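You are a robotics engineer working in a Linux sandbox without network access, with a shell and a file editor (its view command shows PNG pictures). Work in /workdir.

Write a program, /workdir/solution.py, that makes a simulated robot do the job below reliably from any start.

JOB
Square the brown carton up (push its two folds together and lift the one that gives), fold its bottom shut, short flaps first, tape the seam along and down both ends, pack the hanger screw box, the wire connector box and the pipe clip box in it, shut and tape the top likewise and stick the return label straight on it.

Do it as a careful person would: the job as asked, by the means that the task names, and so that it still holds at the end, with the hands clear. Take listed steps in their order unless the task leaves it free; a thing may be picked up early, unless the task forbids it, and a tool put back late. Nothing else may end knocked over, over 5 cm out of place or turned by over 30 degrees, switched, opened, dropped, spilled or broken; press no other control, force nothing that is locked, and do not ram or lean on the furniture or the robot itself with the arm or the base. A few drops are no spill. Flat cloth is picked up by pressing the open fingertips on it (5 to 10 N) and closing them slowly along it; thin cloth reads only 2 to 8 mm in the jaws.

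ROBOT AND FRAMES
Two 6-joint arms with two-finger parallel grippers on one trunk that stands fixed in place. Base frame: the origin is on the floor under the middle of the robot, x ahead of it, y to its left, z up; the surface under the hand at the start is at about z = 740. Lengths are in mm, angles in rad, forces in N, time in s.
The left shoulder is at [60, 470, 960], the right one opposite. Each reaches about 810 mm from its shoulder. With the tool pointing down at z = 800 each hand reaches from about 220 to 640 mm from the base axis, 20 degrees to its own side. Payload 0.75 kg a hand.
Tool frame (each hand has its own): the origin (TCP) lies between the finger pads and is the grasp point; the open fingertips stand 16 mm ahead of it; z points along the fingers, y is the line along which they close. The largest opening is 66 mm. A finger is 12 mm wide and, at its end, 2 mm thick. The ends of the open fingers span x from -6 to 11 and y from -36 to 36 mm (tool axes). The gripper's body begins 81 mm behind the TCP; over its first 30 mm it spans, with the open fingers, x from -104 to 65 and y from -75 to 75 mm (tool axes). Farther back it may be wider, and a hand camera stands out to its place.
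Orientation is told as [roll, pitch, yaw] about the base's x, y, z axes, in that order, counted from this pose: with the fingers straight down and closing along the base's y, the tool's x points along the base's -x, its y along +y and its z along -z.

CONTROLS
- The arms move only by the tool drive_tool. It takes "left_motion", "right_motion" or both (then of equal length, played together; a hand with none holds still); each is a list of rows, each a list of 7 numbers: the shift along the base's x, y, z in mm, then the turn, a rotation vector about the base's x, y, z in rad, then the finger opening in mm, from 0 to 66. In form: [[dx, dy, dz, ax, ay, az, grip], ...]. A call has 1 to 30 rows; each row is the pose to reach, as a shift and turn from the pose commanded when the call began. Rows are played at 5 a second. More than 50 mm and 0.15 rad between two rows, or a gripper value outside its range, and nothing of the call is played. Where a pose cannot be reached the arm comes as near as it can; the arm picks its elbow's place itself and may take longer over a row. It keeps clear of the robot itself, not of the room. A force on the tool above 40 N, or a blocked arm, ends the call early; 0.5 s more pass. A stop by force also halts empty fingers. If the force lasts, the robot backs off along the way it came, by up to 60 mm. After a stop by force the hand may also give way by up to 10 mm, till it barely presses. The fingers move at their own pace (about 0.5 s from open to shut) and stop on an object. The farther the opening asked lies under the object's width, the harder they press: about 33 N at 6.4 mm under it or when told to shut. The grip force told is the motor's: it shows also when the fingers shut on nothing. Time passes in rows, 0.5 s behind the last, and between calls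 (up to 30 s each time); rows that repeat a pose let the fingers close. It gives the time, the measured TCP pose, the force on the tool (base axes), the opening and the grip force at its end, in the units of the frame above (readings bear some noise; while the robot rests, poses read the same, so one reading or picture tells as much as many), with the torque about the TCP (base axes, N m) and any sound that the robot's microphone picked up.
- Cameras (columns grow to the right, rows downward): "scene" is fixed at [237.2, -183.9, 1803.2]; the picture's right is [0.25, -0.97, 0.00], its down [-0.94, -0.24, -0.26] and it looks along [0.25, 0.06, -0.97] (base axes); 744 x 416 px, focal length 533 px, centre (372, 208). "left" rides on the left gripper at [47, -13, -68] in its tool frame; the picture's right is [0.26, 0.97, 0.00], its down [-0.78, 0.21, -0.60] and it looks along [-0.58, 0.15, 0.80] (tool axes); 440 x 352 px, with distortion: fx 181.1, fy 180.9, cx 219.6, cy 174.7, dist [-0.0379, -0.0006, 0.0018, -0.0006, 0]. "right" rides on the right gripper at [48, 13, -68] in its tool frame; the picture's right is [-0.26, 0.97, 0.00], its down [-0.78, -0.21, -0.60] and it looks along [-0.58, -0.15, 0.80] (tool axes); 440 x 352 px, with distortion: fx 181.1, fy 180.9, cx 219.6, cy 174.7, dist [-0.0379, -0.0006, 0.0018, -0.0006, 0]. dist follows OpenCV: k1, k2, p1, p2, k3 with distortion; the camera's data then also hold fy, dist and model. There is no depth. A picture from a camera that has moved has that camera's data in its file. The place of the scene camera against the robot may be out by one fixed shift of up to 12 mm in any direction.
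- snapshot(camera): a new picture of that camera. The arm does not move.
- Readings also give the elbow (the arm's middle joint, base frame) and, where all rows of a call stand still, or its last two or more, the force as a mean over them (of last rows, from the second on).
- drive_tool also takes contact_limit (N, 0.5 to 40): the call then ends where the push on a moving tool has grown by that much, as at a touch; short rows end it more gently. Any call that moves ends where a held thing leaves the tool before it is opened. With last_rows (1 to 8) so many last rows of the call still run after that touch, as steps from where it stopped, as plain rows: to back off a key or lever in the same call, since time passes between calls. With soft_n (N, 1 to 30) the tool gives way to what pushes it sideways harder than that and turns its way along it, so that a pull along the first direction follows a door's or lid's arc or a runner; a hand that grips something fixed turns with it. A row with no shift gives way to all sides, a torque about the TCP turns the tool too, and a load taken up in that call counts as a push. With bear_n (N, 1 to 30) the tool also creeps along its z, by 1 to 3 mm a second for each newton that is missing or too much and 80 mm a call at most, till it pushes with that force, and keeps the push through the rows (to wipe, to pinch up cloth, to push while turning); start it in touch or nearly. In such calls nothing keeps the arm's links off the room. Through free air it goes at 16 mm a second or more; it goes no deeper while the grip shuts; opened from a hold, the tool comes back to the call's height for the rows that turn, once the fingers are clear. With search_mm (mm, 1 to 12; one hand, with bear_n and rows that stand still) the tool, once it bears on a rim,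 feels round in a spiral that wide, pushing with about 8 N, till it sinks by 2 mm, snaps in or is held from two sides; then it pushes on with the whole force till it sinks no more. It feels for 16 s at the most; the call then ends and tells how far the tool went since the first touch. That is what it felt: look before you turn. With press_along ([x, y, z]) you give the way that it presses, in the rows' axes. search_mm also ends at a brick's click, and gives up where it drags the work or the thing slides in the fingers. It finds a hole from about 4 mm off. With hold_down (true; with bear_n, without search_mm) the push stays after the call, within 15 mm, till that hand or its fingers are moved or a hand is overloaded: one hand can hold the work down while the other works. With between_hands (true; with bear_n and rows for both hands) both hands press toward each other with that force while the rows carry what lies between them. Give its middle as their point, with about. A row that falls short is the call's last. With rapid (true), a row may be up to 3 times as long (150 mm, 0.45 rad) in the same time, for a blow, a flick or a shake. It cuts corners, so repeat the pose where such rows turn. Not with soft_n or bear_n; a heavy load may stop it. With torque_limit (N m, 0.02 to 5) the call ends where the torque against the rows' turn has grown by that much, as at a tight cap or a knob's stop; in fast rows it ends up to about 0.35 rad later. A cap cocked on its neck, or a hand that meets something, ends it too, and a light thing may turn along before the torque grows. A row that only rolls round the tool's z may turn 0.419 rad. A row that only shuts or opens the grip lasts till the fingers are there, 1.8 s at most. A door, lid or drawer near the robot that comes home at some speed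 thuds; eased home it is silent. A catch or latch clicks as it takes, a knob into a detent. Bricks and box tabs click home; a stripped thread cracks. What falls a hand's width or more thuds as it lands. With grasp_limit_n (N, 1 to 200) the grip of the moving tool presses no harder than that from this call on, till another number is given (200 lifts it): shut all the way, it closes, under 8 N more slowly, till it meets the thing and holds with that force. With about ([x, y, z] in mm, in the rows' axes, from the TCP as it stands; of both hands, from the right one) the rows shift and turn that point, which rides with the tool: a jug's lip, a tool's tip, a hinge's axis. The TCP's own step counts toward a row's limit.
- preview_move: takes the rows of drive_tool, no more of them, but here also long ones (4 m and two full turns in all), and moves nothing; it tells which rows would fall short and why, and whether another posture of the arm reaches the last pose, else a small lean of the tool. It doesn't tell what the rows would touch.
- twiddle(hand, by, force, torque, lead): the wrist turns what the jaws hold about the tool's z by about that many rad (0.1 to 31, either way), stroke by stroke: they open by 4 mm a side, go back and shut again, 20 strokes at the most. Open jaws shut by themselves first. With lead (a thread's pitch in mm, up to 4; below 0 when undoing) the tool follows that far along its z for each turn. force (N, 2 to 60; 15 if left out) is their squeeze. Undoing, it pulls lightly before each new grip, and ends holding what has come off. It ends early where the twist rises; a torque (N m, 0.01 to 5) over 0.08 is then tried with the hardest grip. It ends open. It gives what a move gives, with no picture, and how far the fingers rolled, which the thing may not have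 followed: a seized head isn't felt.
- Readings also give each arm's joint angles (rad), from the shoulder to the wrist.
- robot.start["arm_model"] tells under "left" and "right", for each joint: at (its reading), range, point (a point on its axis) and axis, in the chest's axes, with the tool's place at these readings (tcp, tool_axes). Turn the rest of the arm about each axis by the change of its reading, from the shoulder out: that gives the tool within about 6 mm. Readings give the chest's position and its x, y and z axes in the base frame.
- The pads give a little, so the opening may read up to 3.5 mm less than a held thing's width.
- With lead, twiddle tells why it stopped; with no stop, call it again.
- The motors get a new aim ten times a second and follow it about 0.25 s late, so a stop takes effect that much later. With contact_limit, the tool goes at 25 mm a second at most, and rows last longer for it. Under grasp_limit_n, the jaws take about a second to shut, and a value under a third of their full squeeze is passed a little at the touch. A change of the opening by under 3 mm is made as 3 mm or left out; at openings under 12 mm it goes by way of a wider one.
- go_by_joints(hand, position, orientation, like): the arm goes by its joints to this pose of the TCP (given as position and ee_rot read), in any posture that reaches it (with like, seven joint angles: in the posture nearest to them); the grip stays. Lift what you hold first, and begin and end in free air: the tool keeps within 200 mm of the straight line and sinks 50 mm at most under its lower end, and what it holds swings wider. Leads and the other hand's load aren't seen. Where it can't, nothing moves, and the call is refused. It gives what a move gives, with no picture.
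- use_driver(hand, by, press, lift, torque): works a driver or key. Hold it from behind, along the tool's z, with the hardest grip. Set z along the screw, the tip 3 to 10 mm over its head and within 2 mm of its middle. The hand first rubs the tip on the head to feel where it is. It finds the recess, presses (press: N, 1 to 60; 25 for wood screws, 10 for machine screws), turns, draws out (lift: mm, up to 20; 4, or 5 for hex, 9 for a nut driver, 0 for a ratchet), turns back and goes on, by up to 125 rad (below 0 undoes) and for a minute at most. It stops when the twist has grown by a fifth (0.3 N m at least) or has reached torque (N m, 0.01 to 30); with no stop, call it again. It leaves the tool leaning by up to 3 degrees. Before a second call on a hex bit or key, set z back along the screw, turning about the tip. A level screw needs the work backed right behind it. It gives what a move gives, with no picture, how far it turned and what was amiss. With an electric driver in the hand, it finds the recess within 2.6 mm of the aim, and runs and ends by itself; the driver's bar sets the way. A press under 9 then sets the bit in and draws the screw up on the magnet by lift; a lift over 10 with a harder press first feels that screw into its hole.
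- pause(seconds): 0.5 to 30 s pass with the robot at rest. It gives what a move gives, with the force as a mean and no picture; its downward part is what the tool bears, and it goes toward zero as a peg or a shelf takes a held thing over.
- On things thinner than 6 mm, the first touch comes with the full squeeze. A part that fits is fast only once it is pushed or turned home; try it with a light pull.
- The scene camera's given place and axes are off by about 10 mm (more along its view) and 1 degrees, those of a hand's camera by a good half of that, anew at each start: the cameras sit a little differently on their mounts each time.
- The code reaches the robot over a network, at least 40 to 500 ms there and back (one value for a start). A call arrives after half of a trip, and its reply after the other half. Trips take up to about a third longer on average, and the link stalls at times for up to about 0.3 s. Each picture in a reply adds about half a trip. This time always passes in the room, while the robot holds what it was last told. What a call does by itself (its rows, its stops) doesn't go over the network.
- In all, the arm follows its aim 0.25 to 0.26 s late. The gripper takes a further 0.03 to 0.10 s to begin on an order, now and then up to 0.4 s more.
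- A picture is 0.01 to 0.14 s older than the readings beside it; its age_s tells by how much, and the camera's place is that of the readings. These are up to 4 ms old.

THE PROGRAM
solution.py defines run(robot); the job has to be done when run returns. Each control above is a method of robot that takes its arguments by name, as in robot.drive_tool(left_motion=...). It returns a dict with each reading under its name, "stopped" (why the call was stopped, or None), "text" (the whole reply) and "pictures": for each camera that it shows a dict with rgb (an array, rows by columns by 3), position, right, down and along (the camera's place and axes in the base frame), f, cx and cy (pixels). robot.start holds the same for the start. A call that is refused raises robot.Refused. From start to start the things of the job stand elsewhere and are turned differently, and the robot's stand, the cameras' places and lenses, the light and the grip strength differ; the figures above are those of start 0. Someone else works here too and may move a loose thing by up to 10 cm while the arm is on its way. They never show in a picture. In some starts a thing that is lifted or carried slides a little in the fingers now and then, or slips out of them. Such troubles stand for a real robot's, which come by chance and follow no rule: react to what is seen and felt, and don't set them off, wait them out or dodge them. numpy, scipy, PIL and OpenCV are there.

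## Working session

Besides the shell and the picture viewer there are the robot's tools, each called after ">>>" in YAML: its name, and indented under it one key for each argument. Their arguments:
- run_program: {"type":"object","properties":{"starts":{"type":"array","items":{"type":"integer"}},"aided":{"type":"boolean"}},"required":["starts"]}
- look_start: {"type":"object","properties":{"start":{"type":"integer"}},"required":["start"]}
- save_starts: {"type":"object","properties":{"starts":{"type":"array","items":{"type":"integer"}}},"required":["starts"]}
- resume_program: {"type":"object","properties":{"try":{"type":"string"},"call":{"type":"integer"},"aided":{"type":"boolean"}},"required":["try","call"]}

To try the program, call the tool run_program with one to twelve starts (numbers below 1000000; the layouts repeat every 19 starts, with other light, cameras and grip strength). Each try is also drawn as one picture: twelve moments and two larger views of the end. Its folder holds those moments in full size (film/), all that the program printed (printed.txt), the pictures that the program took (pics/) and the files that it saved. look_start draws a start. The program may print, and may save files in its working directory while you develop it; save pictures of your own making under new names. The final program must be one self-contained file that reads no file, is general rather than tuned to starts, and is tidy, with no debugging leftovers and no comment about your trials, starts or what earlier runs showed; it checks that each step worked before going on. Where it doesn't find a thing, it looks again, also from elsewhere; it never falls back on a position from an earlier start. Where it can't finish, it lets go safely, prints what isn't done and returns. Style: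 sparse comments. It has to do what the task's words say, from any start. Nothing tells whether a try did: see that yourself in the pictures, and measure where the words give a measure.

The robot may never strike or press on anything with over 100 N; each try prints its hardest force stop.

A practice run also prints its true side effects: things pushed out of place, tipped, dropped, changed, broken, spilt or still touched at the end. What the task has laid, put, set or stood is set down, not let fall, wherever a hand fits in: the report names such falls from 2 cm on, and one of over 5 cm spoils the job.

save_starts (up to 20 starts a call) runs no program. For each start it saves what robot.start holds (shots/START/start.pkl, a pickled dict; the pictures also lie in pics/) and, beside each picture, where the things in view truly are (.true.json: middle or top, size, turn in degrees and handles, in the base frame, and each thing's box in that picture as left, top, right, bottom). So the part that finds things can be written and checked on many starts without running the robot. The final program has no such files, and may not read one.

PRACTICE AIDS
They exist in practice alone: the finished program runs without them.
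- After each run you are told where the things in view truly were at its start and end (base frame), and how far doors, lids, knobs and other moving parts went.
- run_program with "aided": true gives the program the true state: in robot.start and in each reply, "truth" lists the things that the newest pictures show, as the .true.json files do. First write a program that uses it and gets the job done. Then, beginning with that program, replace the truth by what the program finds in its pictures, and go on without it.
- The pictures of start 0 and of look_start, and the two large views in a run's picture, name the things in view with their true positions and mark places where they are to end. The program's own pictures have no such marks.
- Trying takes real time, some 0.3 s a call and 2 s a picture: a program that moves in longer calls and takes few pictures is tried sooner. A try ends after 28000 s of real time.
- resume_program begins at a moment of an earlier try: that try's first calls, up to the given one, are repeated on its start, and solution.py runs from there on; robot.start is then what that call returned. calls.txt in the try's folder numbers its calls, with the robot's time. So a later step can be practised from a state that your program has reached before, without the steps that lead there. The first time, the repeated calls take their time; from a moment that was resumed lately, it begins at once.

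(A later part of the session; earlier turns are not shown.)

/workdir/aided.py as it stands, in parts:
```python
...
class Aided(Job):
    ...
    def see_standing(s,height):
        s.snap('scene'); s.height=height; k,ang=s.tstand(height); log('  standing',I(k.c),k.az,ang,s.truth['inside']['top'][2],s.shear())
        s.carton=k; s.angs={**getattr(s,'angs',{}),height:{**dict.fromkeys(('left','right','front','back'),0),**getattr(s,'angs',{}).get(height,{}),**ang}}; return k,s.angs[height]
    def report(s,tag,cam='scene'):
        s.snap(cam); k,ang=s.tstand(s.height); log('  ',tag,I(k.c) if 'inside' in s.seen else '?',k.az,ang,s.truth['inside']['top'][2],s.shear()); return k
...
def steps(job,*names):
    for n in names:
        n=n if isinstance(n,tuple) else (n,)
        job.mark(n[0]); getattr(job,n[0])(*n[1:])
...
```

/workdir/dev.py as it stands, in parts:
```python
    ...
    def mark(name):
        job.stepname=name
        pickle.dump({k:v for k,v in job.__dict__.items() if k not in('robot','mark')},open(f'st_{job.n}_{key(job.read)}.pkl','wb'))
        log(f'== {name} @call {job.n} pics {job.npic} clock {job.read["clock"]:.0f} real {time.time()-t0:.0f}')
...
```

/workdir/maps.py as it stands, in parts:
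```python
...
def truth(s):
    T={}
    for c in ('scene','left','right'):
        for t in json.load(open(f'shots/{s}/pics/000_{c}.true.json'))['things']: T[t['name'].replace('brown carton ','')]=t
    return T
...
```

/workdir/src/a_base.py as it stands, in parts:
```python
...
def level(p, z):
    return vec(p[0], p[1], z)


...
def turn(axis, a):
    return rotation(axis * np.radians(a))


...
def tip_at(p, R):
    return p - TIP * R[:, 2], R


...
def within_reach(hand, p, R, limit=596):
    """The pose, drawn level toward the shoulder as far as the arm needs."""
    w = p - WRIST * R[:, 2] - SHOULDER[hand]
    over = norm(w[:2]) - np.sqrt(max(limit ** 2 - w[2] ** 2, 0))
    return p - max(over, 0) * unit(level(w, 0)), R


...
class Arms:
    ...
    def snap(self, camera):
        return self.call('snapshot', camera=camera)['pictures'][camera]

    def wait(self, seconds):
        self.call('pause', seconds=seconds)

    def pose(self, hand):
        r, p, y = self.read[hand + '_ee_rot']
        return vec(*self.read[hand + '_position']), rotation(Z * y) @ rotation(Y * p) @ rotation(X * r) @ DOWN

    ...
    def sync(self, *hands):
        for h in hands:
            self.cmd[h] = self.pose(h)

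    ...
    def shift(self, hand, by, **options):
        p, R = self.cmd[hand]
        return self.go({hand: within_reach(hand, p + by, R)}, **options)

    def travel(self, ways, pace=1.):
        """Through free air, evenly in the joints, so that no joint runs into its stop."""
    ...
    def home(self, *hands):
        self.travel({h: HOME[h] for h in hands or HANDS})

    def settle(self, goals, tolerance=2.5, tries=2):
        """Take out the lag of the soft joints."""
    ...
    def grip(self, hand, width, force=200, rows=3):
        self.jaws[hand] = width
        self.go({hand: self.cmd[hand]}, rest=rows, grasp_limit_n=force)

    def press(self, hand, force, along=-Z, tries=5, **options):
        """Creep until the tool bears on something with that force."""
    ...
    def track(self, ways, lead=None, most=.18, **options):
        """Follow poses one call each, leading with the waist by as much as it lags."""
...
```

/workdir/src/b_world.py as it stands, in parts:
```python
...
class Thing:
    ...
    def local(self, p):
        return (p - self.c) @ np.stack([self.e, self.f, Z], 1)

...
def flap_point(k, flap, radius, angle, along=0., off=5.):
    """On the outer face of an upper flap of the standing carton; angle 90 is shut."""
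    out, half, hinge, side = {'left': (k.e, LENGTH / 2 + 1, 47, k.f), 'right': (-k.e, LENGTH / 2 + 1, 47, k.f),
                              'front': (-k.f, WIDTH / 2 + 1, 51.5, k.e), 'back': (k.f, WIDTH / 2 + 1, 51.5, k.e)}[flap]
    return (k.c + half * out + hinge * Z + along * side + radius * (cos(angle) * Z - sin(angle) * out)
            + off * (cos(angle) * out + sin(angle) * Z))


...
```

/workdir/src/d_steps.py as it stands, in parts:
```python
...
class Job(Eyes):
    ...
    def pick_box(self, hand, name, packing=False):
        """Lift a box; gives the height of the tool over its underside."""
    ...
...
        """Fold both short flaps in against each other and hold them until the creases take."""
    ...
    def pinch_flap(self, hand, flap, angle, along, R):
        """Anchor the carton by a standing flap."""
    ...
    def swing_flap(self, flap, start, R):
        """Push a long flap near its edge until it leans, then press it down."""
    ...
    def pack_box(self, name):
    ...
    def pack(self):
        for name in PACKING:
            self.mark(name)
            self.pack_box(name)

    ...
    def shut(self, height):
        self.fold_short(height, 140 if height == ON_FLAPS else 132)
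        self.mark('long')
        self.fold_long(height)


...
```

```bash
cd /workdir && cat src/d_steps.py
```

```text
# ---------------------------------------------------------------- the job

class Job(Eyes):
    def obstacles(self, *but):
        return [self.feeder, self.gun] + [box for name, box in self.boxes.items() if name not in but]

    # ---- boxes

    def box_grasp(self, hand, name, packing=False, box=None):
        """The most upright reachable grasp across a box that keeps clear of the other things, or the one for packing."""
        box, others, best = box or self.boxes[name], self.obstacles(name), None
        tilts, leans, ahead = (0, 10, -10, 20, -20, 30, -30, 38, -38), (0, 6, -6, 12, -12), 0
        if packing:
            tilts, leans, ahead = [PACKING[name]['tilt']], [0], PACKING[name]['ahead']
            k = self.places['top']
            others.append(Thing(k.at(0, 15), k.az, (LENGTH + 8 + packing, WIDTH + 38 + packing, 190)))
        for half, tilt, lean in itertools.product((0, 180), tilts, leans):
            p = level(box.c + ahead * heading(box.az + half), TABLE + box.size[2] - GRIP_DEPTH)
            R = aim(box.az + half, tilt) @ turn(X, lean)
            if reaches(hand, p, R) and reaches(hand, p + 70 * Z, R):
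                gap = hand_gap(p, R, others)
                cost = abs(tilt) + 3 * abs(lean) + 4 * abs(joints(hand, p, R)[5]) + 8 * max(0, 4 - gap)
                if (best is None or cost < best[0]) and (gap > 0 or not packing):
                    best = cost, (p, R)

    def pick_box(self, hand, name, packing=False):
        """Lift a box; gives the height of the tool over its underside."""
        self.jaws[hand] = 66
        for _ in range(4):
            grasp = self.box_grasp(hand, name, packing)
            if grasp is None:
                return None
            p, R = grasp
            self.travel({hand: [within_reach(hand, p + 150 * Z, R), (p + 55 * Z, R)]})
            self.settle({hand: (p + 55 * Z, R)}, tries=1)
            box = self.boxes[name] = self.see_box(hand, name)
            grasp = self.box_grasp(hand, name, packing)
            if grasp is None or norm(grasp[0] - p) > 25 or norm(rotvec(grasp[1] @ R.T)) > .5:
                continue
            p, R = grasp
            self.go({hand: (p + 28 * Z + self.cmd[hand][0] - self.pose(hand)[0], R)}, step=20)
            self.settle({hand: (p + 28 * Z, R)}, 1.5)
            if not self.shift(hand, -28 * Z, step=10, contact_limit=18):
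                self.shift(hand, 40 * Z)
                continue
            self.settle({hand: (p, R)}, 4, 1)
            self.grip(hand, 0, 20, 5)
            height = self.pose(hand)[0][2] - TABLE
            self.shift(hand, 70 * Z, step=20)
            if self.opening(hand) > box.size[1] - 9:
                return height
            self.grip(hand, 66)
        raise Failed(f'the {name} could not be picked up')

    def put_box(self, hand, name, place):
        size = BOXES[name]
        R = self.cmd[hand][1]
        turns = [turn(Z, wrap(place.az - self.boxes[name].az + half)) @ R for half in (0, 180)]
        p = level(place.c, TABLE + size[2] - GRIP_DEPTH)
        R = min(turns, key=lambda R: 9 * (not reaches(hand, p + 70 * Z, R)) + abs(joints(hand, p, R)[5]))
        self.travel({hand: [within_reach(hand, level(self.cmd[hand][0], TABLE + 170), self.cmd[hand][1]), (p + 135 * Z, R)]})
        self.go({hand: (p + 20 * Z, R)}, step=25)
        self.settle({hand: (p + 14 * Z, R)}, 4, 1)
        self.shift(hand, (p[2] - 2 - self.pose(hand)[0][2]) * Z, step=7)
        self.grip(hand, 66)
        self.shift(hand, 110 * Z)
        self.boxes[name] = Thing(level(place.c, TABLE), place.az, size)

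    def free_spot(self, name, cost, fits=lambda box: True):
        """The cheapest place for a box with room for the fingers round it."""
        edge, left_edge = self.edges
        spots = [Thing((x, y, TABLE), az, BOXES[name]) for x in np.arange(max(edge, 230) + 40, 640, 15)
                 for y in np.arange(left_edge - 42, -150, -15) for az in (0, 90)]
        best = None
        for score, box in sorted(((cost(box), box) for box in spots), key=lambda pair: pair[0]):
            if best and score > best[0]:
                break
            rim = box.outline()
            if rim[:, 0].min() > edge + 12 and rim[:, 1].max() < left_edge - 12:
                fingers = np.array([box.at(e, f) for e in (-25, 25) for f in (-48, 48)])
                score += 4 * max(0, 20 - min(t.distance(np.r_[rim, fingers]).min() for t in self.obstacles(name))) ** 2
                if best is None or score < best[0]:
                    score += 600 * (not fits(box))
                if best is None or score < best[0]:
                    best = score, box
        return best[1]

    def work_gap(self, box):
        points = outlines([box])
        return min(zone_gaps(k.c[None], k.az, STAGES[stage]['free'], points)[0] for stage, k in self.places.items())

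    def clear_table(self):
        """Stand the boxes to the left of where the carton will be worked on."""
        self.places = {stage: plan_place(stage, [self.feeder, self.gun], self.edges, self.carton) for stage in STAGES}

        def parking(box):
            return max(0, 45 - self.work_gap(box)) ** 2 + .3 * norm(box.c[:2] - (470, 330)) + .2 * box.az

        def handover(box):
            return max(norm(box.c[:2] - SHOULDER[h][:2]) for h in HANDS) + .2 * (90 - box.az)

        for name in sorted(BOXES, key=lambda name: -self.boxes[name].c[1]):
            box = self.boxes[name]
            if self.work_gap(box) > 30 and self.box_grasp('left', name, 40):
                continue
            if not self.pick_box('left', name):
                self.home('left')
                if not self.pick_box('right', name):
                    raise Failed(f'the {name} is out of reach')
                self.put_box('right', name, self.free_spot(name, handover))
                self.home('right')
                if not self.pick_box('left', name):
                    raise Failed(f'the {name} is out of reach')
            self.put_box('left', name, self.free_spot(name, parking, lambda box: self.box_grasp('left', name, 50, box)))
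        self.home('left')

    # ---- squaring

    def drag_flat(self):
        """Slide the flat carton to where both hands reach its folds."""
        for _ in range(4):
            k, _ = self.see_lying()
            goal = plan_place('square', self.obstacles(), self.edges, k)
            way = level(goal.c - k.c, 0)
            if norm(way) < 22:
                return
            self.jaws['right'] = 66
            spot = level(k.at(-85, -20), TABLE + 12)
            R = aim(azimuth(spot + way / 2 - SHOULDER['right']), 15)
            self.travel({'right': [tip_at(spot + 130 * Z, R), tip_at(spot + 15 * Z, R)]})
            self.press('right', 5)
            p = self.pose('right')[0]
            bend = X * way[0] if way[0] < 0 else Y * way[1]
            self.go({'right': [(p + bend, R), (p + way, R)]}, step=20, bear_n=7, press_along=[0, 0, -1])
            self.shift('right', level(p + way - self.pose('right')[0], 0), step=15, bear_n=5, press_along=[0, 0, -1])
            self.shift('right', 120 * Z)
            self.sync('right')
            self.home('right')

    def square(self):
        """Push the folds together and lift the right one."""
        k = self.carton
        self.jaws.update(left=0, right=66)
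        stop = tip_at(level(k.at(LENGTH / 2 + 22), TABLE), aim(k.az + 180, 45, -90))
        fold = tip_at(level(k.at(-LENGTH / 2 - WIDTH - 22), TABLE), aim(k.az, 42))
        goals = {'left': stop, 'right': fold}
        self.travel({h: [(p + 150 * Z, R), (p + 30 * Z, R)] for h, (p, R) in goals.items()})
        self.settle({h: (p + 15 * Z, R) for h, (p, R) in goals.items()}, 4)
        self.press('left', 6)
        self.press('right', 3)
        self.shift('right', 60 * k.e + 5 * Z, step=6, bear_n=1, press_along=[0, 0, -1])
        self.press('right', 10, k.e, tries=7)
        for _ in range(3):
            self.shift('right', 20 * Z, step=10, bear_n=10, press_along=list(k.e))
        tip = self.tip('right')
        start = np.degrees(np.arcsin(np.clip((tip[2] - TABLE - 4) / (WIDTH + 6), 0, 1)))
        self.hinge = level(tip + (WIDTH + 6) * cos(start) * k.e, TABLE + 4)
        self.swing_wall([(a, 7) for a in np.linspace(start, 92, 6)[1:]])
        self.go({'left': (self.cmd['left'][0] + 90 * k.e + 120 * Z, self.cmd['left'][1])})
        self.sync('left')
        self.swing_wall([(93, 13), (106, 13), (117, 11), (127, 9), (134, 8)])
        self.wait(4)
        self.swing_wall([(118, 7), (102, 6), (87, 3)])
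        self.shift('right', 90 * Z, step=12)
        self.sync('right')
        self.home()

    def swing_wall(self, stations):
        k = self.carton
        for a, force in stations:
            spoke = -cos(a) * k.e + sin(a) * Z
            radius = (self.tip('right') - self.hinge)
            radius = norm(vec(radius @ k.e, radius[2]))
            R = aim(k.az, np.interp(a, (20, 90), (42, 20)))
            self.go({'right': tip_at(self.hinge + np.clip(radius, 155, 180) * spoke, R)}, step=12, bear_n=force,
                    press_along=list(-spoke))

    # ---- carrying

    def carry(self, hold, goal, roll):
        """Take the carton between the shut fingertips at hold and set that point down at goal, rolled about its length."""
        top = max(hold.c[2], goal.c[2]) + (15 if not roll else 85)
        middle = level((hold.c + goal.c) / 2 - 15 * X, top)
        lift = [(hold.c + 25 * Z, hold.az, 0)]
        over = [(level(hold.c, top), hold.az, 0)]
        over += [(middle, (hold.az + goal.az) / 2, t) for t in np.linspace(0, 1, 2 + int(abs(roll) // 45))]
        down = [(level(goal.c, top), goal.az, 1), (goal.c + 32 * Z, goal.az, 1), (goal.c + 18 * Z, goal.az, 1)]

        def grasp(h, base, c, az, t, gap=0):
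            R = aim(az + 90 + 90 * SIDE[h], np.interp(c[2], (815, 845), (72, 90)), base - SIDE[h] * roll * t)
            return tip_at(c + SIDE[h] * (LENGTH / 2 + CARD + gap) * heading(az), R)

        def strain(h, base):
            poses = [grasp(h, base, *s) for s in [(hold.c, hold.az, 0)] + over + [(goal.c, goal.az, 1)]]
            q = np.array([joints(h, *pose)[5] for pose in poses])
            gap = min(hand_gap(*pose, self.obstacles() + [TOP]) for pose in poses)
            return abs(q).max() + abs(np.diff(q)).max() + .1 * max(0, 35 - gap)

        def span():
            return norm(self.tip('left') - self.tip('right'))

        def squeeze(ways, force=10, **options):
            self.go(ways, bear_n=force, between_hands=True, **options)
            return abs(span() - LENGTH - 10) < 22

        base = {h: min(range(0, 360, 15), key=lambda b: strain(h, b)) for h in HANDS}
        log('base', base)
        self.jaws.update(left=0, right=0)
        first = {h: grasp(h, base[h], hold.c - 5 * Z, hold.az, 0, 24) for h in HANDS}
        self.travel({h: [grasp(h, base[h], hold.c + 150 * Z, hold.az, 0, 60), grasp(h, base[h], hold.c + 30 * Z, hold.az, 0, 35)]
                     for h in HANDS})
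        self.go(first, step=15)
        self.settle(first, 4, 3)
        self.go({h: (self.cmd[h][0] - SIDE[h] * 20 * hold.e, self.cmd[h][1]) for h in HANDS}, step=6)
        for _ in range(4):
            before = span()
            squeeze(dict(self.cmd), rest=7)
            if before - span() < 2:
                break
        log('span', span(), [hold.local(self.tip(h)) for h in HANDS])
        for h in HANDS:
            self.cmd[h] = grasp(h, base[h], hold.c, hold.az, 0)[0], self.cmd[h][1]
        held = all(squeeze({h: [grasp(h, base[h], *s) for s in leg] for h in HANDS}, step=step)
                   for leg, step in ((lift, 5), (over, 18), (down, 18)))
        if held:
            along = 8 - np.mean([goal.local(self.tip(h))[0] for h in HANDS])
            drop = np.mean([self.tip(h)[2] for h in HANDS]) - goal.c[2] + 6
            squeeze({h: [(self.cmd[h][0] + along * goal.e - t * drop * Z, self.cmd[h][1]) for t in (.3, 1)] for h in HANDS}, 8, step=6)
            squeeze(dict(self.cmd), 3, rest=3)
        log('goal', goal.c, goal.az, held)
        for h in HANDS[::-1]:
            self.shift(h, SIDE[h] * 50 * goal.e, step=10)
            self.sync(h)
        self.go({h: (self.cmd[h][0] + SIDE[h] * 20 * goal.e + 160 * Z, self.cmd[h][1]) for h in HANDS})
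        self.home()

    def stand_up(self):
        k, angle = self.see_lying()
        hold = Thing(k.at(-WIDTH / 2 * cos(angle), 0, WIDTH / 2), k.az)
        goal = plan_place('bottom', self.obstacles(), self.edges, k)
        self.carry(hold, Thing(level(goal.c, ON_FLAPS), goal.az), 90)

    def turn_over(self):
        k, _ = self.see_standing(ON_FLAPS)
        goal = plan_place('top', self.obstacles(), self.edges, k)
        self.carry(Thing(k.at(z=-18), k.az), Thing(level(goal.c, ON_BOTTOM + 18), goal.az), 180)

    # ---- flaps

    def fold_short(self, height, end):
        """Fold both short flaps in against each other and hold them until the creases take."""
        k, angles = self.see_standing(height)
        self.jaws.update(left=66, right=66)

        def at(h, a):
            R = aim(k.az + 90 + 90 * SIDE[h], np.interp(a, (95, 135), (27, 21)))
            return tip_at(flap_point(k, h, np.interp(a, (60, 135), (62, 44)), a, off=4), R)

        first = {h: at(h, angles[h] - 25) for h in HANDS}
        self.travel({h: (p + SIDE[h] * 45 * k.e + 30 * Z, R) for h, (p, R) in first.items()})
        self.go(first)
        self.settle(first, 3)
        arc = (-8, 0, 8, 16, 26, 38, 52, 68, 84, 102, 120, 138, 140)
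        self.track({h: [at(h, min(a, end)) for a in arc] for h in HANDS}, step=6)
        self.report('deep')
        self.wait(9)
        self.go({h: [at(h, 95), at(h, 70), (at(h, 70)[0] + 70 * Z + SIDE[h] * 50 * k.e, at(h, 70)[1])] for h in HANDS}, step=14)
        self.sync(*HANDS)
        self.home()

    def pinch_flap(self, hand, flap, angle, along, R):
        """Anchor the carton by a standing flap."""
        self.jaws[hand] = 66
        p = tip_at(flap_point(self.carton, flap, 62, angle, along, 0), R)[0]
        self.travel({hand: (p + 70 * Z, R)})
        self.land(hand, p, R)
        self.grip(hand, 0)
        self.press(hand, 8, tries=1, hold_down=True)

    def swing_flap(self, flap, start, R):
        """Push a long flap near its edge until it leans, then press it down."""
        k = self.carton
        inward = k.f if flap == 'front' else -k.f
        hinge = flap_point(k, flap, 0, 0, 68, 0)
        p = tip_at(hinge + (FLAP * sin(min(start, 0)) - 28) * inward + np.interp(start, (-40, 0), (48, 63)) * Z, R)[0]
        self.travel({'left': within_reach('left', p + 65 * Z, R)})
        self.land('left', p, R)
        for _ in range(10):
            tip = self.tip('left') - hinge
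            if tip @ inward > 33:
                break
            self.shift('left', np.clip(38 - tip @ inward, 8, 25) * inward + np.clip(62 - tip[2], -6, 6) * Z, step=6)
        log('  swung', tip @ inward, tip[2])
        aimed = (self.cmd['left'][0] + TIP * R[:, 2] - hinge) @ inward
        self.shift('left', (np.clip(aimed, 70, 82) - aimed) * inward - tip[2] * Z, step=6)
        self.press('left', 13, hold_down=True)

    def fold_long(self, height):
        """The stiffer right arm holds the carton, the left one folds and then stays across the seam."""
        k, angles = self.see_standing(height)
        self.jaws['left'] = 0
        self.pinch_flap('right', 'front', angles['front'], 10, aim(k.az, 28))
        self.swing_flap('back', angles['back'], aim(k.az + 192, 45))
        self.report('back')
        self.sync('right')
        self.grip('right', 66)
        self.shift('right', 60 * Z, step=20)
        self.jaws['right'] = 36
        p, R = tip_at(k.at(8, 46, 56), aim(k.az, 26))
        self.go({'right': within_reach('right', p + 115 * Z, R)}, step=25)
        self.land('right', p + 12 * Z, R)
        self.press('right', 14, hold_down=True)
        self.sync('left')
        self.shift('left', 130 * Z + 20 * k.e)
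        self.swing_flap('front', angles['front'], aim(k.az + 180, 45))
        self.report('front')
        k, _ = self.see_standing(height)
        self.sync('left')
        self.jaws['left'] = 66
        self.shift('left', (8 - k.local(self.tip('left'))[1]) * k.f + 14 * Z, step=15, rest=3)
        for _ in range(3):
            across = k.local(self.tip('left'))[1]
            if abs(across) > 5:
                self.shift('left', -across * k.f, step=10)
        self.press('left', 10, hold_down=True)
        self.sync('right')
        self.shift('right', 100 * Z - 60 * k.e, step=15)
        self.home('right')
        self.report('straddled')
        log(k.local(self.tip('left')))

    # ---- packing

    def spread_flap(self):
        """Bend the far flap outward, so that it lets the hand in."""
        k, angles = self.see_standing(ON_BOTTOM)
        self.jaws['left'] = 0
        self.pinch_flap('right', 'front', angles['front'], 10, aim(k.az, 28))

        def at(a):
            return tip_at(flap_point(k, 'back', 54, a, 55, -5), aim(k.az + 180 + np.interp(a, (-60, 0), (22, 5)), 35))

        p, R = at(25)
        self.travel({'left': [(p + 80 * Z + 60 * k.e, R), (p + 60 * Z, R)]})
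        self.land('left', p, R)
        self.track({'left': [at(a) for a in (5, -12, -28, -42, -52, -60)]}, step=7)
        self.report('spread')
        self.wait(5)
        self.go({'left': [at(-35), (at(-35)[0] + 110 * Z + 60 * k.e, at(-35)[1])]}, step=20)
        self.sync('right')
        self.grip('right', 66)
        self.shift('right', 80 * Z, step=20)
        self.home()

    def pack_box(self, name):
        plan = PACKING[name]
        k, _ = self.see_standing(ON_BOTTOM)
        self.places['top'] = k
        height = self.pick_box('left', name, 10)
        R = aim(k.az + plan['az'], plan['tilt'])
        floor = TABLE + 2 * CARD + plan['on'] + height

        def at(e, f, z):
            return within_reach('left', level(k.at(e, f) + plan['ahead'] * heading(k.az + plan['az']), z), R)

        e, f, top = plan['e'], plan['f'], ON_BOTTOM + 200
        self.travel({'left': [within_reach('left', level(self.cmd['left'][0], top + 30), self.cmd['left'][1]),
                              at(e / 2 + 110, 18, top + 30), at(e / 2, 18, top)]})
        for station in (e / 2, 18, top - 100), (e / 2, (f + 18) / 2, floor + 65), (e, f, floor + 50), (e, f, floor + 12):
            self.shift('left', at(*station)[0] - self.pose('left')[0], step=20)
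            log('   at', k.local(self.pose('left')[0]), k.local(at(*station)[0]))
        self.snap('scene')
        self.shift('left', (floor - 3 - self.pose('left')[0][2]) * Z, step=7)
        self.snap('scene')
        self.grip('left', 66)
        self.go({'left': [at(e / 2, 10, floor + 75), at(e / 2, 18, top)]}, step=22)
        del self.boxes[name]
        self.home('left')

    def pack(self):
        for name in PACKING:
            self.mark(name)
            self.pack_box(name)

    # ---- taping

    def take_gun(self):
        """Lift the gun by its handle and let it swing down under the fingertips."""
        self.jaws['right'] = 56
        gun = self.see_gun()
        p, R = gun.at(-100, 17, 42), aim(gun.az, 0)
        self.travel({'right': (p + 110 * Z, R)})
        self.land('right', p, R)
        self.grip('right', 0)
        self.go({'right': [(p + a * gun.e + b * Z, R) for a, b in ((20, 100), (70, 200), (50, 320))]}, step=20)
        self.go({'right': (level(p + 30 * gun.e, TABLE + 360), aim(gun.az, LEAN['right'] + 3))})
        self.let_hang('right')

    def let_hang(self, hand):
        """Ease the grip so that the gun hangs plumb, which tells where its roller is."""
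        self.grip(hand, 0, 10, 8)
        self.grip(hand, 0, 200, 5)
        down = unit(self.pose(hand)[1].T @ -Z * (1, 0, 1))
        self.nose = TIP * Z + LEVER[hand] * down + 31 * SIDE[hand] * Y

    def gun_pose(self, hand, place, slope):
        """Tool pose for a place (along, across, up) of the roller; along and the handle point to the hand's side."""
        k = self.carton
        R = turn(k.f, SIDE[hand] * (slope - 90)) @ aim(k.az - 90, np.degrees(np.arctan2(self.nose[0], self.nose[2] - TIP)))
        return within_reach(hand, k.at(SIDE[hand] * place[0], *place[1:]) - R @ self.nose, R)

    def roller(self, hand):
        p, R = self.pose(hand)
        return self.carton.local(p + R @ self.nose) * (SIDE[hand], 1, 1)

    def lay_strip(self, hand):
        """From the middle of the seam to the hand's own end and down that wall."""
        off = np.zeros(3)

        def roll(*stations, step=8):
            self.sounds.clear()
            self.go({hand: [self.gun_pose(hand, off + (along, 0, up), slope) for along, up, slope in stations]}, step=step)
            self.gst((stations[-1], self.sounds), hand)
            return 'rip' in ' '.join(self.sounds)

        def hover(along, up, slope):
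            for _ in range(3):
                p, R = self.pose(hand)
                self.nose += R.T @ level(self.see_roller(p + R @ self.nose) - p - R @ self.nose, 0) * (1, 0, 1)
                miss = (along, 0, up) - self.roller(hand)
                if abs(miss[1]) < 5 and norm(miss) < 10:
                    break
                off[:] = (self.carton.local(self.cmd[hand][0] + self.cmd[hand][1] @ self.nose) * (SIDE[hand], 1, 1)
                          - self.roller(hand))
                roll((along, up, slope), step=14)
            log('off', off, self.nose)

        roll((120, 160, 45), (-12, 150, 18), step=28)
        hover(-12, 100, 18)
        for up in range(60, 15, -10):
            if roll((-12, up, 18)):
                break
        up -= 12
        for along, slope in (-12, 18), (50, 18), (112, 14):
            roll((along, up, slope), step=10)
            off[1] -= .5 * self.roller(hand)[1]
        roll((152, up, 9), step=5)
        for along in 135, 126, 117:
            roll((along, up, 8))
            off[1] -= .7 * self.roller(hand)[1]
        roll((114, up - 30, 8), step=5)
        roll((108, up - 20, 30), (96, up, 60), step=14)
        roll((190, 70, 65), (245, 140, 70), step=20)

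    def pass_gun(self, giver, taker):
        """Hand the hanging gun over above the carton."""
        tips = {h: vec(270, -110, self.carton.c[2] + 105 + LEVER[h]) for h in HANDS}
        R = {'left': aim(-90, 80), 'right': aim(90, LEAN['right'] + 3)}
        back = R[taker][:, 2] * -1
        self.jaws[taker] = 66
        self.travel({giver: tip_at(tips[giver] + 30 * Z, R[giver]),
                     taker: tip_at(tips[taker] + 60 * back + SIDE[taker] * 130 * Y, R[taker])})
        self.settle({giver: tip_at(tips[giver], R[giver])}, 5)
        self.let_hang(giver)
        goal = self.tip(giver) + tips[taker] - tips[giver] - SIDE[taker] * (12 if taker == 'left' else 6) * Y
        self.shift(taker, goal + 50 * back - self.tip(taker), step=20)
        self.settle({taker: tip_at(goal + 45 * back, R[taker])}, 2.5)
        self.snap(taker)
        self.shift(taker, goal - self.tip(taker), step=10)
        self.settle({taker: tip_at(goal, R[taker])}, 3)
        self.grip(taker, 0)
        self.gpose(taker)
        self.grip(giver, 66)
        self.shift(giver, -50 * R[giver][:, 2] + SIDE[giver] * 90 * Y, step=20)
        self.gpose(taker)

    def hold_carton(self, hand):
        k = self.carton
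        self.jaws[hand] = 66
        p, R = tip_at(k.at(SIDE[hand] * 85, 0, 56), aim(k.az + 90 + 90 * SIDE[hand], 45))
        self.travel({hand: (p + 80 * Z + SIDE[hand] * 30 * k.e, R)})
        self.land(hand, p + 14 * Z, R)
        self.press(hand, 12, hold_down=True)

    def let_go(self, hand):
        self.sync(hand)
        self.shift(hand, 90 * Z + SIDE[hand] * 90 * self.carton.e)

    def put_gun_back(self):
        """Set the gun's head down and lower its handle toward the robot."""
        gun = self.gun
        head, radius = gun.at(-100, 17, 29) + 245 * gun.e, 245
        self.let_hang('right')

        def at(slope, lean):
            return within_reach('right', *tip_at(head + radius * (sin(slope) * Z - cos(slope) * gun.e), aim(gun.az, lean)))

        p, R = at(66, 55)
        self.travel({'right': [(level(p, self.cmd['right'][0][2]), aim(gun.az, 28)), (p + 90 * Z, R)]})
        self.gpose('right')
        self.go({'right': (p + 15 * Z, R)}, step=10)
        self.gpose('right')
        self.grip('right', 0, 15, 4)
        self.go({'right': [at(52, 35), at(38, 15), at(24, 0), at(10, 0)]}, step=14)
        self.gpose('right')
        self.shift('right', at(0, 0)[0] - 3 * Z - self.pose('right')[0], step=6)
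        self.gpose('right')
        self.grip('right', 56)
        self.shift('right', 120 * Z)
        self.gpose('right')

    def tape(self):
        self.take_gun()
        self.gpose('right')
        self.report('held')
        self.see_standing(self.carton.c[2])
        self.go({'right': self.gun_pose('right', (330, 0, 60), 75)})
        self.mark('strip1')
        self.lay_strip('right')
        self.mark('pass1')
        self.tape2()

    def tape2(self):
        self.let_go('left')
        self.pass_gun('right', 'left')
        self.travel({'left': tip_at(vec(320, 220, self.carton.c[2] + 105 + LEVER['left']), aim(0, LEAN['left']))})
        self.let_hang('left')
        self.gpose('left')
        self.mark('strip2')
        self.tape3()

    def tape3(self):
        self.see_standing(self.carton.c[2])
        self.hold_carton('right')
        self.lay_strip('left')
        self.mark('pass2')
        self.tape4()

    def tape4(self):
        self.let_go('right')
        self.pass_gun('left', 'right')
        self.home('left')
        self.mark('back')
        self.put_gun_back()
        self.home('right')

    def shut(self, height):
        self.fold_short(height, 140 if height == ON_FLAPS else 132)
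        self.mark('long')
        self.fold_long(height)


LEAN, LEVER = {'left': 20, 'right': 25}, {'left': 199, 'right': 241}
GRIP_DEPTH = 1
PACKING = {'hanger screw box': dict(e=-54, f=4, on=0, az=180, tilt=13, ahead=-22),
           'wire connector box': dict(e=54, f=4, on=0, az=180, tilt=4, ahead=20),
           'pipe clip box': dict(e=0, f=4, on=40, az=-90, tilt=12, ahead=14)}
```

```bash
cd /workdir && cat dev.py aided.py cfg.py lg.sh lk.py last.sh; cat src/c_eyes.py
```

```text
"""Harness: logging, truth, saving and resuming. Not part of the final program."""
import sys, os, glob, pickle, json, time, traceback, types
import numpy as np
np.set_printoptions(precision=1, suppress=True, linewidth=220)
def source(): return '\n\n'.join(open(f).read() for f in sorted(glob.glob('/workdir/src/[a-z]_*.py')))
def load():
    m=types.ModuleType('sol'); sys.modules['sol']=m
    for f in sorted(glob.glob('/workdir/src/[a-z]_*.py')): exec(compile(open(f).read(),f,'exec'),m.__dict__)
    return m
def key(r): return '%.1f_%.0f_%.0f'%(r['clock'],r['left_position'][0],r['right_position'][0])
def run(robot):
    S=load(); cfg={}
    exec(compile(open('/workdir/cfg.py').read(),'cfg','exec'),S.__dict__)
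    logf=open('log.txt','a'); t0=time.time()
    def log(*a): print(*[np.round(x,1) if isinstance(x,(float,np.ndarray)) else x for x in a],file=logf,flush=True)
    S.log=log; S.print=log
    I=lambda v:'('+','.join('%.0f'%x for x in v)+')'
    S.I=I
    class Dev(S.Aided if hasattr(S,'Aided') else S.Job):
        n=0; npic=0; verbose=True
        def call(s,control,**a):
            before={h:s.pose(h) for h in S.HANDS}
            t1=time.time(); c1=s.read['clock']; r=super().call(control,**a); s.n+=1; print(control,len(a.get('left_motion',a.get('right_motion',[]))),'bear_n' in a,round(s.read['clock']-c1,2),round(time.time()-t1,2),file=open('times.txt','a'))
            if 'truth' in r and control=='snapshot':
                s.seen=[t['name'].replace('brown carton ','') for t in r['truth']]
                s.truth={**s.truth,**dict(zip(s.seen,r['truth']))}
            if control=='snapshot':
                s.npic+=1; c=a['camera']; who=[f.name for f in traceback.extract_stack() if f.filename.startswith('/workdir/src') or f.filename=='cfg']
                pic={k:v for k,v in r['pictures'][c].items() if k!='rgb'}
                import cv2; os.makedirs('p',exist_ok=True); cv2.imwrite(f'p/{s.n:04d}_{c}.png',r['pictures'][c]['rgb'][...,::-1])
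                pickle.dump(dict(pic=pic,truth=r.get('truth'),who=who,pose={h:s.pose(h) for h in S.HANDS},jaws=dict(s.jaws),step=s.stepname),open(f'p/{s.n:04d}_{c}.pkl','wb'))
            if control=='drive_tool':
                ex={k:v for k,v in r.items() if k not in ('clock','stopped','text','pictures','truth','chest position','chest axes') and not k.startswith(('left_','right_')) and 'joints allow' not in k and 'stop' not in k}
                txt=''
                for h in S.HANDS:
                    if h+'_motion' in a:
                        want=s.cmd[h][0]+np.array(a[h+'_motion'][-1][:3])
                        txt+=f" {h[0].upper()}{I(s.pose(h)[0])} lag{I(want-s.pose(h)[0])} F{I(s.force(h))} g{s.opening(h):.0f}"
                opt=''.join(f' {k[:4]}{v}' for k,v in a.items() if k in('bear_n','contact_limit'))
                bad=(' !!'+r['stopped'][:70] if r['stopped'] else '')+(' '+str(ex)[:150] if ex else '')
                print(f'#{s.n}{txt}{opt}{bad}',file=logf,flush=True)
            return r
    if robot.start['clock']>0:
        want=[float(x) for x in key(robot.start).split('_')]
        fs=sorted([f for f in glob.glob('/workdir/runs/*/st_*.pkl') if np.allclose([float(x) for x in f[:-4].split('_')[-3:]],want,atol=np.array([1.5,12,12]))],key=os.path.getmtime)
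        if not fs: raise SystemExit('no state '+key(robot.start))
        job=Dev.__new__(Dev); job.__dict__.update(pickle.load(open(fs[-1],'rb'))); job.robot=robot; job.read=robot.start
    else:
        job=Dev(robot); job.truth={t['name'].replace('brown carton ',''):t for t in robot.start.get('truth',[])}; job.seen=list(job.truth); job.stepname=''
    def mark(name):
        job.stepname=name
        pickle.dump({k:v for k,v in job.__dict__.items() if k not in('robot','mark')},open(f'st_{job.n}_{key(job.read)}.pkl','wb'))
        log(f'== {name} @call {job.n} pics {job.npic} clock {job.read["clock"]:.0f} real {time.time()-t0:.0f}')
    job.mark=mark
    try: S.main(job)
    except Exception: log(traceback.format_exc()[-900:])
    mark('end')
EDGES={(630,-71):(298,336),(615,89):(280,438),(582,50):(234,452),(615,-61):(282,328),(587,-34):(270,242),(620,80):(300,464),(526,-130):(188,302),(558,-148):(220,248),(531,-9):(330,370),(559,75):(290,404),(576,27):(280,330),(652,81):(342,428),(570,-20):(294,340),(605,19):(302,388),(509,-2):(276,388),(641,-62):(274,338),(520,-20):(214,326)}
class Aided(Job):
    def tbox(s,n): t=s.truth[n]; return Thing(level(t['centre'],TABLE),t['yaw'],BOXES[n])
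    def survey(s):
        s.home(); s.snap('scene'); s.snap('right'); T=s.truth
        l=T['return label']; a=l['yaw']+90
        s.label=Thing(l['centre'],a); s.feeder=Thing(level(l['centre'],TABLE)+14*heading(a),a,(145,118,75))
        g=T['red tape gun']; s.gun=Thing(level(g['centre'],TABLE),g['yaw'],GUN)
        s.edges=EDGES[min(EDGES,key=lambda k:norm(vec(*k)-l['centre'][:2]))]
        s.boxes={n:s.tbox(n) for n in BOXES}; s.tlying()
    def see_gun(s): return s.gun
    def gst(s,tag,hand):
        if not getattr(s,'watch',1): return
        s.snap('scene'); k=s.carton; t=s.truth['red tape gun']; txt=''
        if 'red tape gun' in s.seen:
            c=vec(*t['centre']); h=vec(*t['handles'][0]); a=unit(c-h); p,R=s.pose(hand); w=unit(np.cross(a,-SIDE[hand]*R[:,1])); u=turn(w,-10.3)@a; v=np.cross(w,u)
            txt=f"true {I(k.local(h+230*u-31*v)*(SIDE[hand],1,1))} slope {np.degrees(np.arctan2(-u[2],-SIDE[hand]*u@k.e)):.0f} grasp {I(np.stack([u,v,w])@(p-h))}"
        kk=s.tstand(s.height)[0]
        log('  ',str(tag).replace('np.float64',''),'est',I(s.roller(hand)),txt,'g',s.opening(hand),'carton',I(k.local(kk.c)) if 'inside' in s.seen else '?',round(kk.az-k.az))
    def gpose(s,hand):
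        if not getattr(s,'watch',1): return
        s.snap(hand); t=s.truth['red tape gun']; p,R=s.pose(hand); c=vec(*t['centre']); h=vec(*t['handles'][0])
        a=unit(c-h); w=unit(np.cross(a,-SIDE[hand]*R[:,1])); u=turn(w,-10.3)@a; v=np.cross(w,u)
        log('   gun',hand,'red tape gun' in s.seen,'lean %.0f'%np.degrees(np.arctan2(u@R[:,0],u@R[:,2])),'tips in gun',I(np.stack([u,v,w])@(s.tip(hand)-h)),'u',np.round(u,2).tolist(),'g',s.opening(hand),'c',I(c),t['yaw'])
    def see_roller(s,guess):
        s.snap('scene'); t=s.truth['red tape gun']; hand=min(HANDS,key=lambda h:abs(s.opening(h)-22))
        c=vec(*t['centre']); h=vec(*t['handles'][0]); a=unit(c-h); p,R=s.pose(hand); w=unit(np.cross(a,-SIDE[hand]*R[:,1])); u=turn(w,-10.3)@a; v=np.cross(w,u)
        return h+230*u-31*v
    def see_box(s,h,n): s.snap(h); return s.tbox(n)
    def tlying(s):
        T=s.truth; t=T['inside']; s.carton=Thing(level(t['top'],TABLE+4)+45*heading(t['yaw']+90),t['yaw']+180)
        w=[T[k]['now'] if k!='back wall' else 180-T[k]['now'] for k in ('left wall','right wall','back wall') if k in s.seen]
        log('  lying',I(s.carton.c),s.carton.az,w); return s.carton,(w or [0])[0]
    def see_lying(s): s.snap('scene'); return s.tlying()
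    def tstand(s,height):
        T=s.truth; t=T['inside']; k=Thing(level(t['top'],height),wrap(t['yaw']-90,180)+90)
        up='bottom' if height>850 else 'top'; ang={}
        for n in ('left','right','front','back'):
            m=f'{n} {up} flap'
            if m in s.seen:
                d=k.local(vec(*T[m]['pivot'])); ang[('left' if d[0]>0 else 'right') if n in('left','right') else ('back' if d[1]>0 else 'front')]=T[m]['now']
        return k,ang
    def see_standing(s,height):
        s.snap('scene'); s.height=height; k,ang=s.tstand(height); log('  standing',I(k.c),k.az,ang,s.truth['inside']['top'][2],s.shear())
        s.carton=k; s.angs={**getattr(s,'angs',{}),height:{**dict.fromkeys(('left','right','front','back'),0),**getattr(s,'angs',{}).get(height,{}),**ang}}; return k,s.angs[height]
    def report(s,tag,cam='scene'):
        s.snap(cam); k,ang=s.tstand(s.height); log('  ',tag,I(k.c) if 'inside' in s.seen else '?',k.az,ang,s.truth['inside']['top'][2],s.shear()); return k
    def shear(s): T=s.truth; return [T[k]['now'] if k!='back wall' else 180-T[k]['now'] for k in ('left wall','right wall','back wall') if k in s.seen][:1]
def steps(job,*names):
    for n in names:
        n=n if isinstance(n,tuple) else (n,)
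        job.mark(n[0]); getattr(job,n[0])(*n[1:])
CAMT={'left':(vec(47,-13,-68),np.array([[.26,.97,0],[-.78,.21,-.6],[-.58,.15,.8]]).T),'right':(vec(48,13,-68),np.array([[-.26,.97,0],[-.78,-.21,-.6],[-.58,-.15,.8]]).T)}
def campose(h,eye,at,up=Z):
    o,C=CAMT[h]; u,_,vt=np.linalg.svd(C); C=u@vt
    z=unit(at-eye); y=unit(up-z*(up@z)); R=np.stack([np.cross(y,z),y,z],1)@C.T
    return eye-R@o,R
exec(open('/workdir/aided.py').read())
def main(job):
    job.edges=(300,464)
    steps(job,'clear_table','turn_over'); k,_=job.see_standing(ON_BOTTOM); assert job.truth['inside']['top'][2]<760 and k.c[1]>-20
    steps(job,'spread_flap'); job.see_standing(ON_BOTTOM); job.angs[ON_BOTTOM]['back']=-28; steps(job,'pack'); job.mark('shut'); job.shut(ON_BOTTOM)
#!/bin/bash
# lg.sh [from-pattern] [q]: compact log of the last run; q hides plain moves
f=$(./last.sh)/log.txt
if [ -n "$2" ]; then sed -n "/${1:-.}/,\$p" $f | grep -v '^#' --line-buffered | cut -c1-220; sed -n "/${1:-.}/,\$p" $f | grep '^#.*\(!!\|{\)' | cut -c1-200 | head -20; else sed -n "/${1:-.}/,\$p" $f | cut -c1-220; fi
import sys,glob,cv2,os
from mont import mont
# lk.py cols scale filter [run] [crop x0,y0,x1,y1]; hand pictures are turned upright
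runs=sorted(glob.glob('/workdir/runs/*'),key=lambda s:int(os.path.basename(s).split('_')[0]))
run=runs[-1] if len(sys.argv)<5 or sys.argv[4]=='-' else glob.glob(f'/workdir/runs/{sys.argv[4]}*')[0]
fs=sorted(glob.glob(run+'/p/*.png')); flt=sys.argv[3] if len(sys.argv)>3 else ''
if flt.startswith('film'): fs=sorted(glob.glob(run+'/film/*.png')); flt=flt[4:]
if ':' in flt:
    c,sl=flt.split('/') if '/' in flt else ('',flt)
    fs=[f for f in fs if c in os.path.basename(f)][slice(*[int(x) if x else None for x in sl.split(':')])]
else: fs=[f for f in fs if any(k in os.path.basename(f) for k in flt.split(','))]
ims=[cv2.imread(f) for f in fs]
ims=[i[::-1,::-1].copy() if 'left' in f or 'right' in f else i for i,f in zip(ims,fs)]
if len(sys.argv)>5: a,b,c,d=map(int,sys.argv[5].split(',')); ims=[i[b:d,a:c] if i.shape[1]>500 else i for i in ims]
mont(ims,int(sys.argv[1]),'/workdir/v/a.png',float(sys.argv[2]),[os.path.basename(f) for f in fs]); print(run,len(fs))
#!/bin/bash
ls -d /workdir/runs/* | sort -V | tail -1
class Eyes(Arms):
    pass
```

```bash
cd /workdir && python - <<'E'
import re
s=open('src/d_steps.py').read()
a=s.index('    def fold_short(self'); b=s.index('    def pinch_flap(')
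s=s[:a]+'''    def fold_short(self, height):
        """Fold both short flaps in until the creases take; one that lands on the boxes stays under the right hand."""
        k, angles = self.see_standing(height)
        packed = height == ON_BOTTOM
        self.jaws.update(left=66, right=0 if packed else 66)

        def at(h, a):
            R = aim(k.az + 90 + 90 * SIDE[h], np.interp(a, (95, 135), (27, 21)))
            if packed and h == 'right':
                return tip_at(flap_point(k, h, 58, min(a, 96), -30, 4), turn(k.e, 15) @ R)
            return tip_at(flap_point(k, h, np.interp(a, (60, 135), (62, 44)), a, off=4), R)

        first = {h: at(h, angles[h] - 25) for h in HANDS}
        self.travel({h: (p + SIDE[h] * 45 * k.e + 30 * Z, R) for h, (p, R) in first.items()})
        self.go(first)
        self.settle(first, 3)
        self.track({h: [at(h, a) for a in (-8, 0, 8, 16, 26, 38, 52, 68, 84, 102, 120, 138, 140)] for h in HANDS}, step=6)
        self.report('deep')
        if packed:
            self.press('right', 13, hold_down=True)
        self.wait(9)
        done = HANDS[:1] if packed else HANDS
        self.go({h: [at(h, 95), at(h, 70), (at(h, 70)[0] + 70 * Z + SIDE[h] * 50 * k.e, at(h, 70)[1])] for h in done}, step=14)
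        self.sync(*done)
        self.home(*done)

'''+s[b:]
s=s.replace('''        self.pinch_flap('right', 'front', angles['front'], 10, aim(k.az, 28))
        self.swing_flap('back',''','''        if height == ON_FLAPS:
            self.pinch_flap('right', 'front', angles['front'], 10, aim(k.az, 28))
        self.swing_flap('back',''')
s=s.replace('''        self.grip('right', 66)
        self.shift('right', 60 * Z, step=20)
        self.jaws['right'] = 36''','''        if height == ON_FLAPS:
            self.grip('right', 66)
        self.shift('right', 60 * Z, step=20)
        self.jaws['right'] = 36''')
s=s.replace("self.fold_short(height, 140 if height == ON_FLAPS else 132)","self.fold_short(height)")
a=s.index("PACKING = {")
s=s[:a]+'''PACKING = {'wire connector box': dict(e=-55, slide=0, on=0, tilt=13, ahead=-22),
           'pipe clip box': dict(e=8, slide=34, on=0, tilt=8, ahead=0),
           'hanger screw box': dict(e=-45, slide=0, on=40, tilt=13, ahead=-13)}
'''
a=s.index('    def pack_box(self'); b=s.index('    def pack(self')
s=s[:a]+'''    def pack_box(self, name):
        plan = PACKING[name]
        k, _ = self.see_standing(ON_BOTTOM)
        self.places['top'] = k
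        height = self.pick_box('left', name, 10)
        R = aim(k.az + 180, plan['tilt'])
        floor = TABLE + 2 * CARD + plan['on'] + height

        def at(e, f, z):
            return within_reach('left', level(k.at(e - plan['ahead'], f), z), R)

        e, top = plan['e'] + plan['slide'], ON_BOTTOM + 200
        self.travel({'left': [within_reach('left', level(self.cmd['left'][0], top + 30), self.cmd['left'][1]),
                              at(e / 2 + 110, 18, top + 30), at(e / 2, 18, top)]})
        stations = [(e / 2, 18, top - 100), (e / 2, 11, floor + 65), (e, 4, floor + 50), (e, 4, floor + 12)]
        for station in stations + [(plan['e'], 4, floor + 10)] * (plan['slide'] > 0):
            self.shift('left', at(*station)[0] - self.pose('left')[0], step=20)
            log('   at', k.local(self.pose('left')[0]), k.local(at(*station)[0]))
        self.shift('left', (floor - 3 - self.pose('left')[0][2]) * Z, step=7)
        self.snap('scene')
        self.grip('left', 66)
        self.go({'left': [at(e / 2, 10, floor + 75), at(e / 2, 18, top)]}, step=22)
        del self.boxes[name]
        self.home('left')

'''+s[b:]
open('src/d_steps.py','w').write(s)
E
grep -n '^==' runs/084_start5/log.txt; head -3 runs/084_start5/calls.txt; sed -n 338,344p runs/084_start5/calls.txt | cut -c1-150; ls runs/084_start5/st_*
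cat > cfg.py <<'E'
exec(open('/workdir/aided.py').read())
def main(job):
    job.edges=(300,464)
    job.see_standing(ON_BOTTOM); job.angs[ON_BOTTOM]['back']=-20; steps(job,'pack'); job.see_standing(ON_BOTTOM)
    for n in BOXES: log(n,job.carton.local(vec(*job.truth[n]['centre'])),job.truth[n]['yaw'])
    job.mark('shut'); job.shut(ON_BOTTOM)
E
```

```text
1:== clear_table @call 300 pics 68 clock 476 real 0
3:== turn_over @call 301 pics 68 clock 478 real 1
26:== spread_flap @call 320 pics 70 clock 519 real 42
48:== pack @call 342 pics 73 clock 559 real 83
49:== hanger screw box @call 342 pics 73 clock 559 real 83
70:== wire connector box @call 361 pics 77 clock 589 real 110
92:== pipe clip box @call 381 pics 81 clock 624 real 143
116:== shut @call 403 pics 85 clock 655 real 172
137:== long @call 424 pics 87 clock 694 real 217
186:== end @call 469 pics 92 clock 770 real 328
1 2.8 s drive_tool
2 2.9 s snapshot
3 3.1 s snapshot
338 555.4 s drive_tool
339 559.0 s drive_tool
340 559.1 s snapshot
341 559.3 s snapshot
342 561.8 s drive_tool
343 562.7 s drive_tool
344 562.8 s snapshot
runs/084_start5/st_300_476.5_306_284.pkl
runs/084_start5/st_301_477.5_306_284.pkl
runs/084_start5/st_320_518.8_292_293.pkl
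runs/084_start5/st_342_559.0_294_286.pkl
runs/084_start5/st_361_589.2_294_283.pkl
runs/084_start5/st_381_624.3_294_282.pkl
runs/084_start5/st_403_655.1_294_282.pkl
runs/084_start5/st_424_694.4_293_293.pkl
runs/084_start5/st_469_770.3_412_288.pkl
```

>>> resume_program:
  try: "084_start5"
  call: 339
  aided: true

```text
start 5: the program ran to its end; ended at 764 s after 126 calls; force stops 2, the hardest at 45 N; side effects: rt carton front top is still touched; picture: runs/085_start5/film.png
truly, at the start (base frame, mm): hanger screw box middle [398.0, 162.0, 760.0], turned 84.0 degrees; brown carton inside top [475.0, -165.0, 828.0], turned -90.0 degrees; wire connector box middle [503.0, 227.0, 760.0], turned -74.0 degrees; pipe clip box middle [512.0, 92.0, 758.0], turned 139.0 degrees; return label middle [620.0, 80.0, 815.0], turned -90.0 degrees; brown carton left bottom flap middle [430.0, -130.0, 749.0], turned to 0.0 degrees (shut 90.0, open 0.0); brown carton front bottom flap middle [426.0, -165.0, 742.0], turned to 0.0 degrees (shut 90.0, open 0.0); brown carton left wall middle [520.0, -130.0, 749.0], turned to 2.0 degrees (shut 90.0, open 0.0); brown carton back bottom flap middle [426.0, -335.0, 752.0], turned to 0.0 degrees (shut 90.0, open 0.0); brown carton back wall middle [520.0, -335.0, 752.0], turned to 178.0 degrees (shut 90.0, open 0.0); brown carton left top flap middle [610.0, -130.0, 749.0], turned to 0.0 degrees (shut 90.0, open 0.0); brown carton front top flap middle [614.0, -165.0, 742.0], turned to 0.0 degrees (shut 90.0, open 0.0); label feeder middle [646.0, 80.0, 777.0], turned -90.0 degrees; brown carton back top flap middle [614.0, -335.0, 752.0], turned to 0.0 degrees (shut 90.0, open 0.0)
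truly, at the end (base frame, mm): brown carton middle [492.0, 8.0, 792.0], turned -79.0 degrees; hanger screw box middle [424.0, -57.0, 807.0], turned 103.0 degrees; pipe clip box middle [410.0, 2.0, 764.0], turned 101.0 degrees; return label middle [620.0, 80.0, 815.0], turned -90.0 degrees; brown carton left top flap middle [389.0, 71.0, 844.0], turned to 83.7 degrees (shut 90.0, open 0.0); brown carton front top flap middle [488.0, 7.0, 886.0], turned to 5.5 degrees (shut 90.0, open 0.0); brown carton back top flap middle [320.0, -20.0, 886.0], turned to -1.1 degrees (shut 90.0, open 0.0); brown carton left wall middle [382.0, 114.0, 792.0], turned to 92.1 degrees (shut 90.0, open 0.0); brown carton right top flap middle [424.0, -83.0, 841.0], turned to 87.6 degrees (shut 90.0, open 0.0); brown carton back wall middle [321.0, -20.0, 792.0], turned to 87.9 degrees (shut 90.0, open 0.0); brown carton left bottom flap middle [389.0, 71.0, 745.0], turned to 89.7 degrees (shut 90.0, open 0.0); brown carton front bottom flap middle [450.0, 0.0, 742.0], turned to 90.0 degrees (shut 90.0, open 0.0); brown carton back bottom flap middle [363.0, -11.0, 742.0], turned to 90.0 degrees (shut 90.0, open 0.0); brown carton right wall middle [430.0, -125.0, 792.0], turned to 92.1 degrees (shut 90.0, open 0.0); label feeder middle [646.0, 80.0, 777.0], turned -90.0 degrees
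truly, parts that move: brown carton left bottom flap turns from 90 (shut) to 0 (open) degrees: 0 at the start, 0 to 90 on the way, 89.7 at the end; brown carton front bottom flap turns from 90 (shut) to 0 (open) degrees: 0 at the start, 0 to 90 on the way, 90 at the end; brown carton left wall turns from 90 (shut) to 0 (open) degrees: 2 at the start, 2 to 92.1 on the way, 92.1 at the end; brown carton back bottom flap turns from 90 (shut) to 0 (open) degrees: 0 at the start, 0 to 90.3 on the way, 90 at the end; brown carton back wall turns from 90 (shut) to 0 (open) degrees: 178 at the start, 87.9 to 178 on the way, 87.9 at the end; brown carton left top flap turns from 90 (shut) to 0 (open) degrees: 0 at the start, 0 to 138.8 on the way, 83.7 at the end; brown carton front top flap turns from 90 (shut) to 0 (open) degrees: 0 at the start, -30.8 to 26.3 on the way, 5.5 at the end; brown carton back top flap turns from 90 (shut) to 0 (open) degrees: 0 at the start, -1.7 to 1.4 on the way, -1.1 at the end
```

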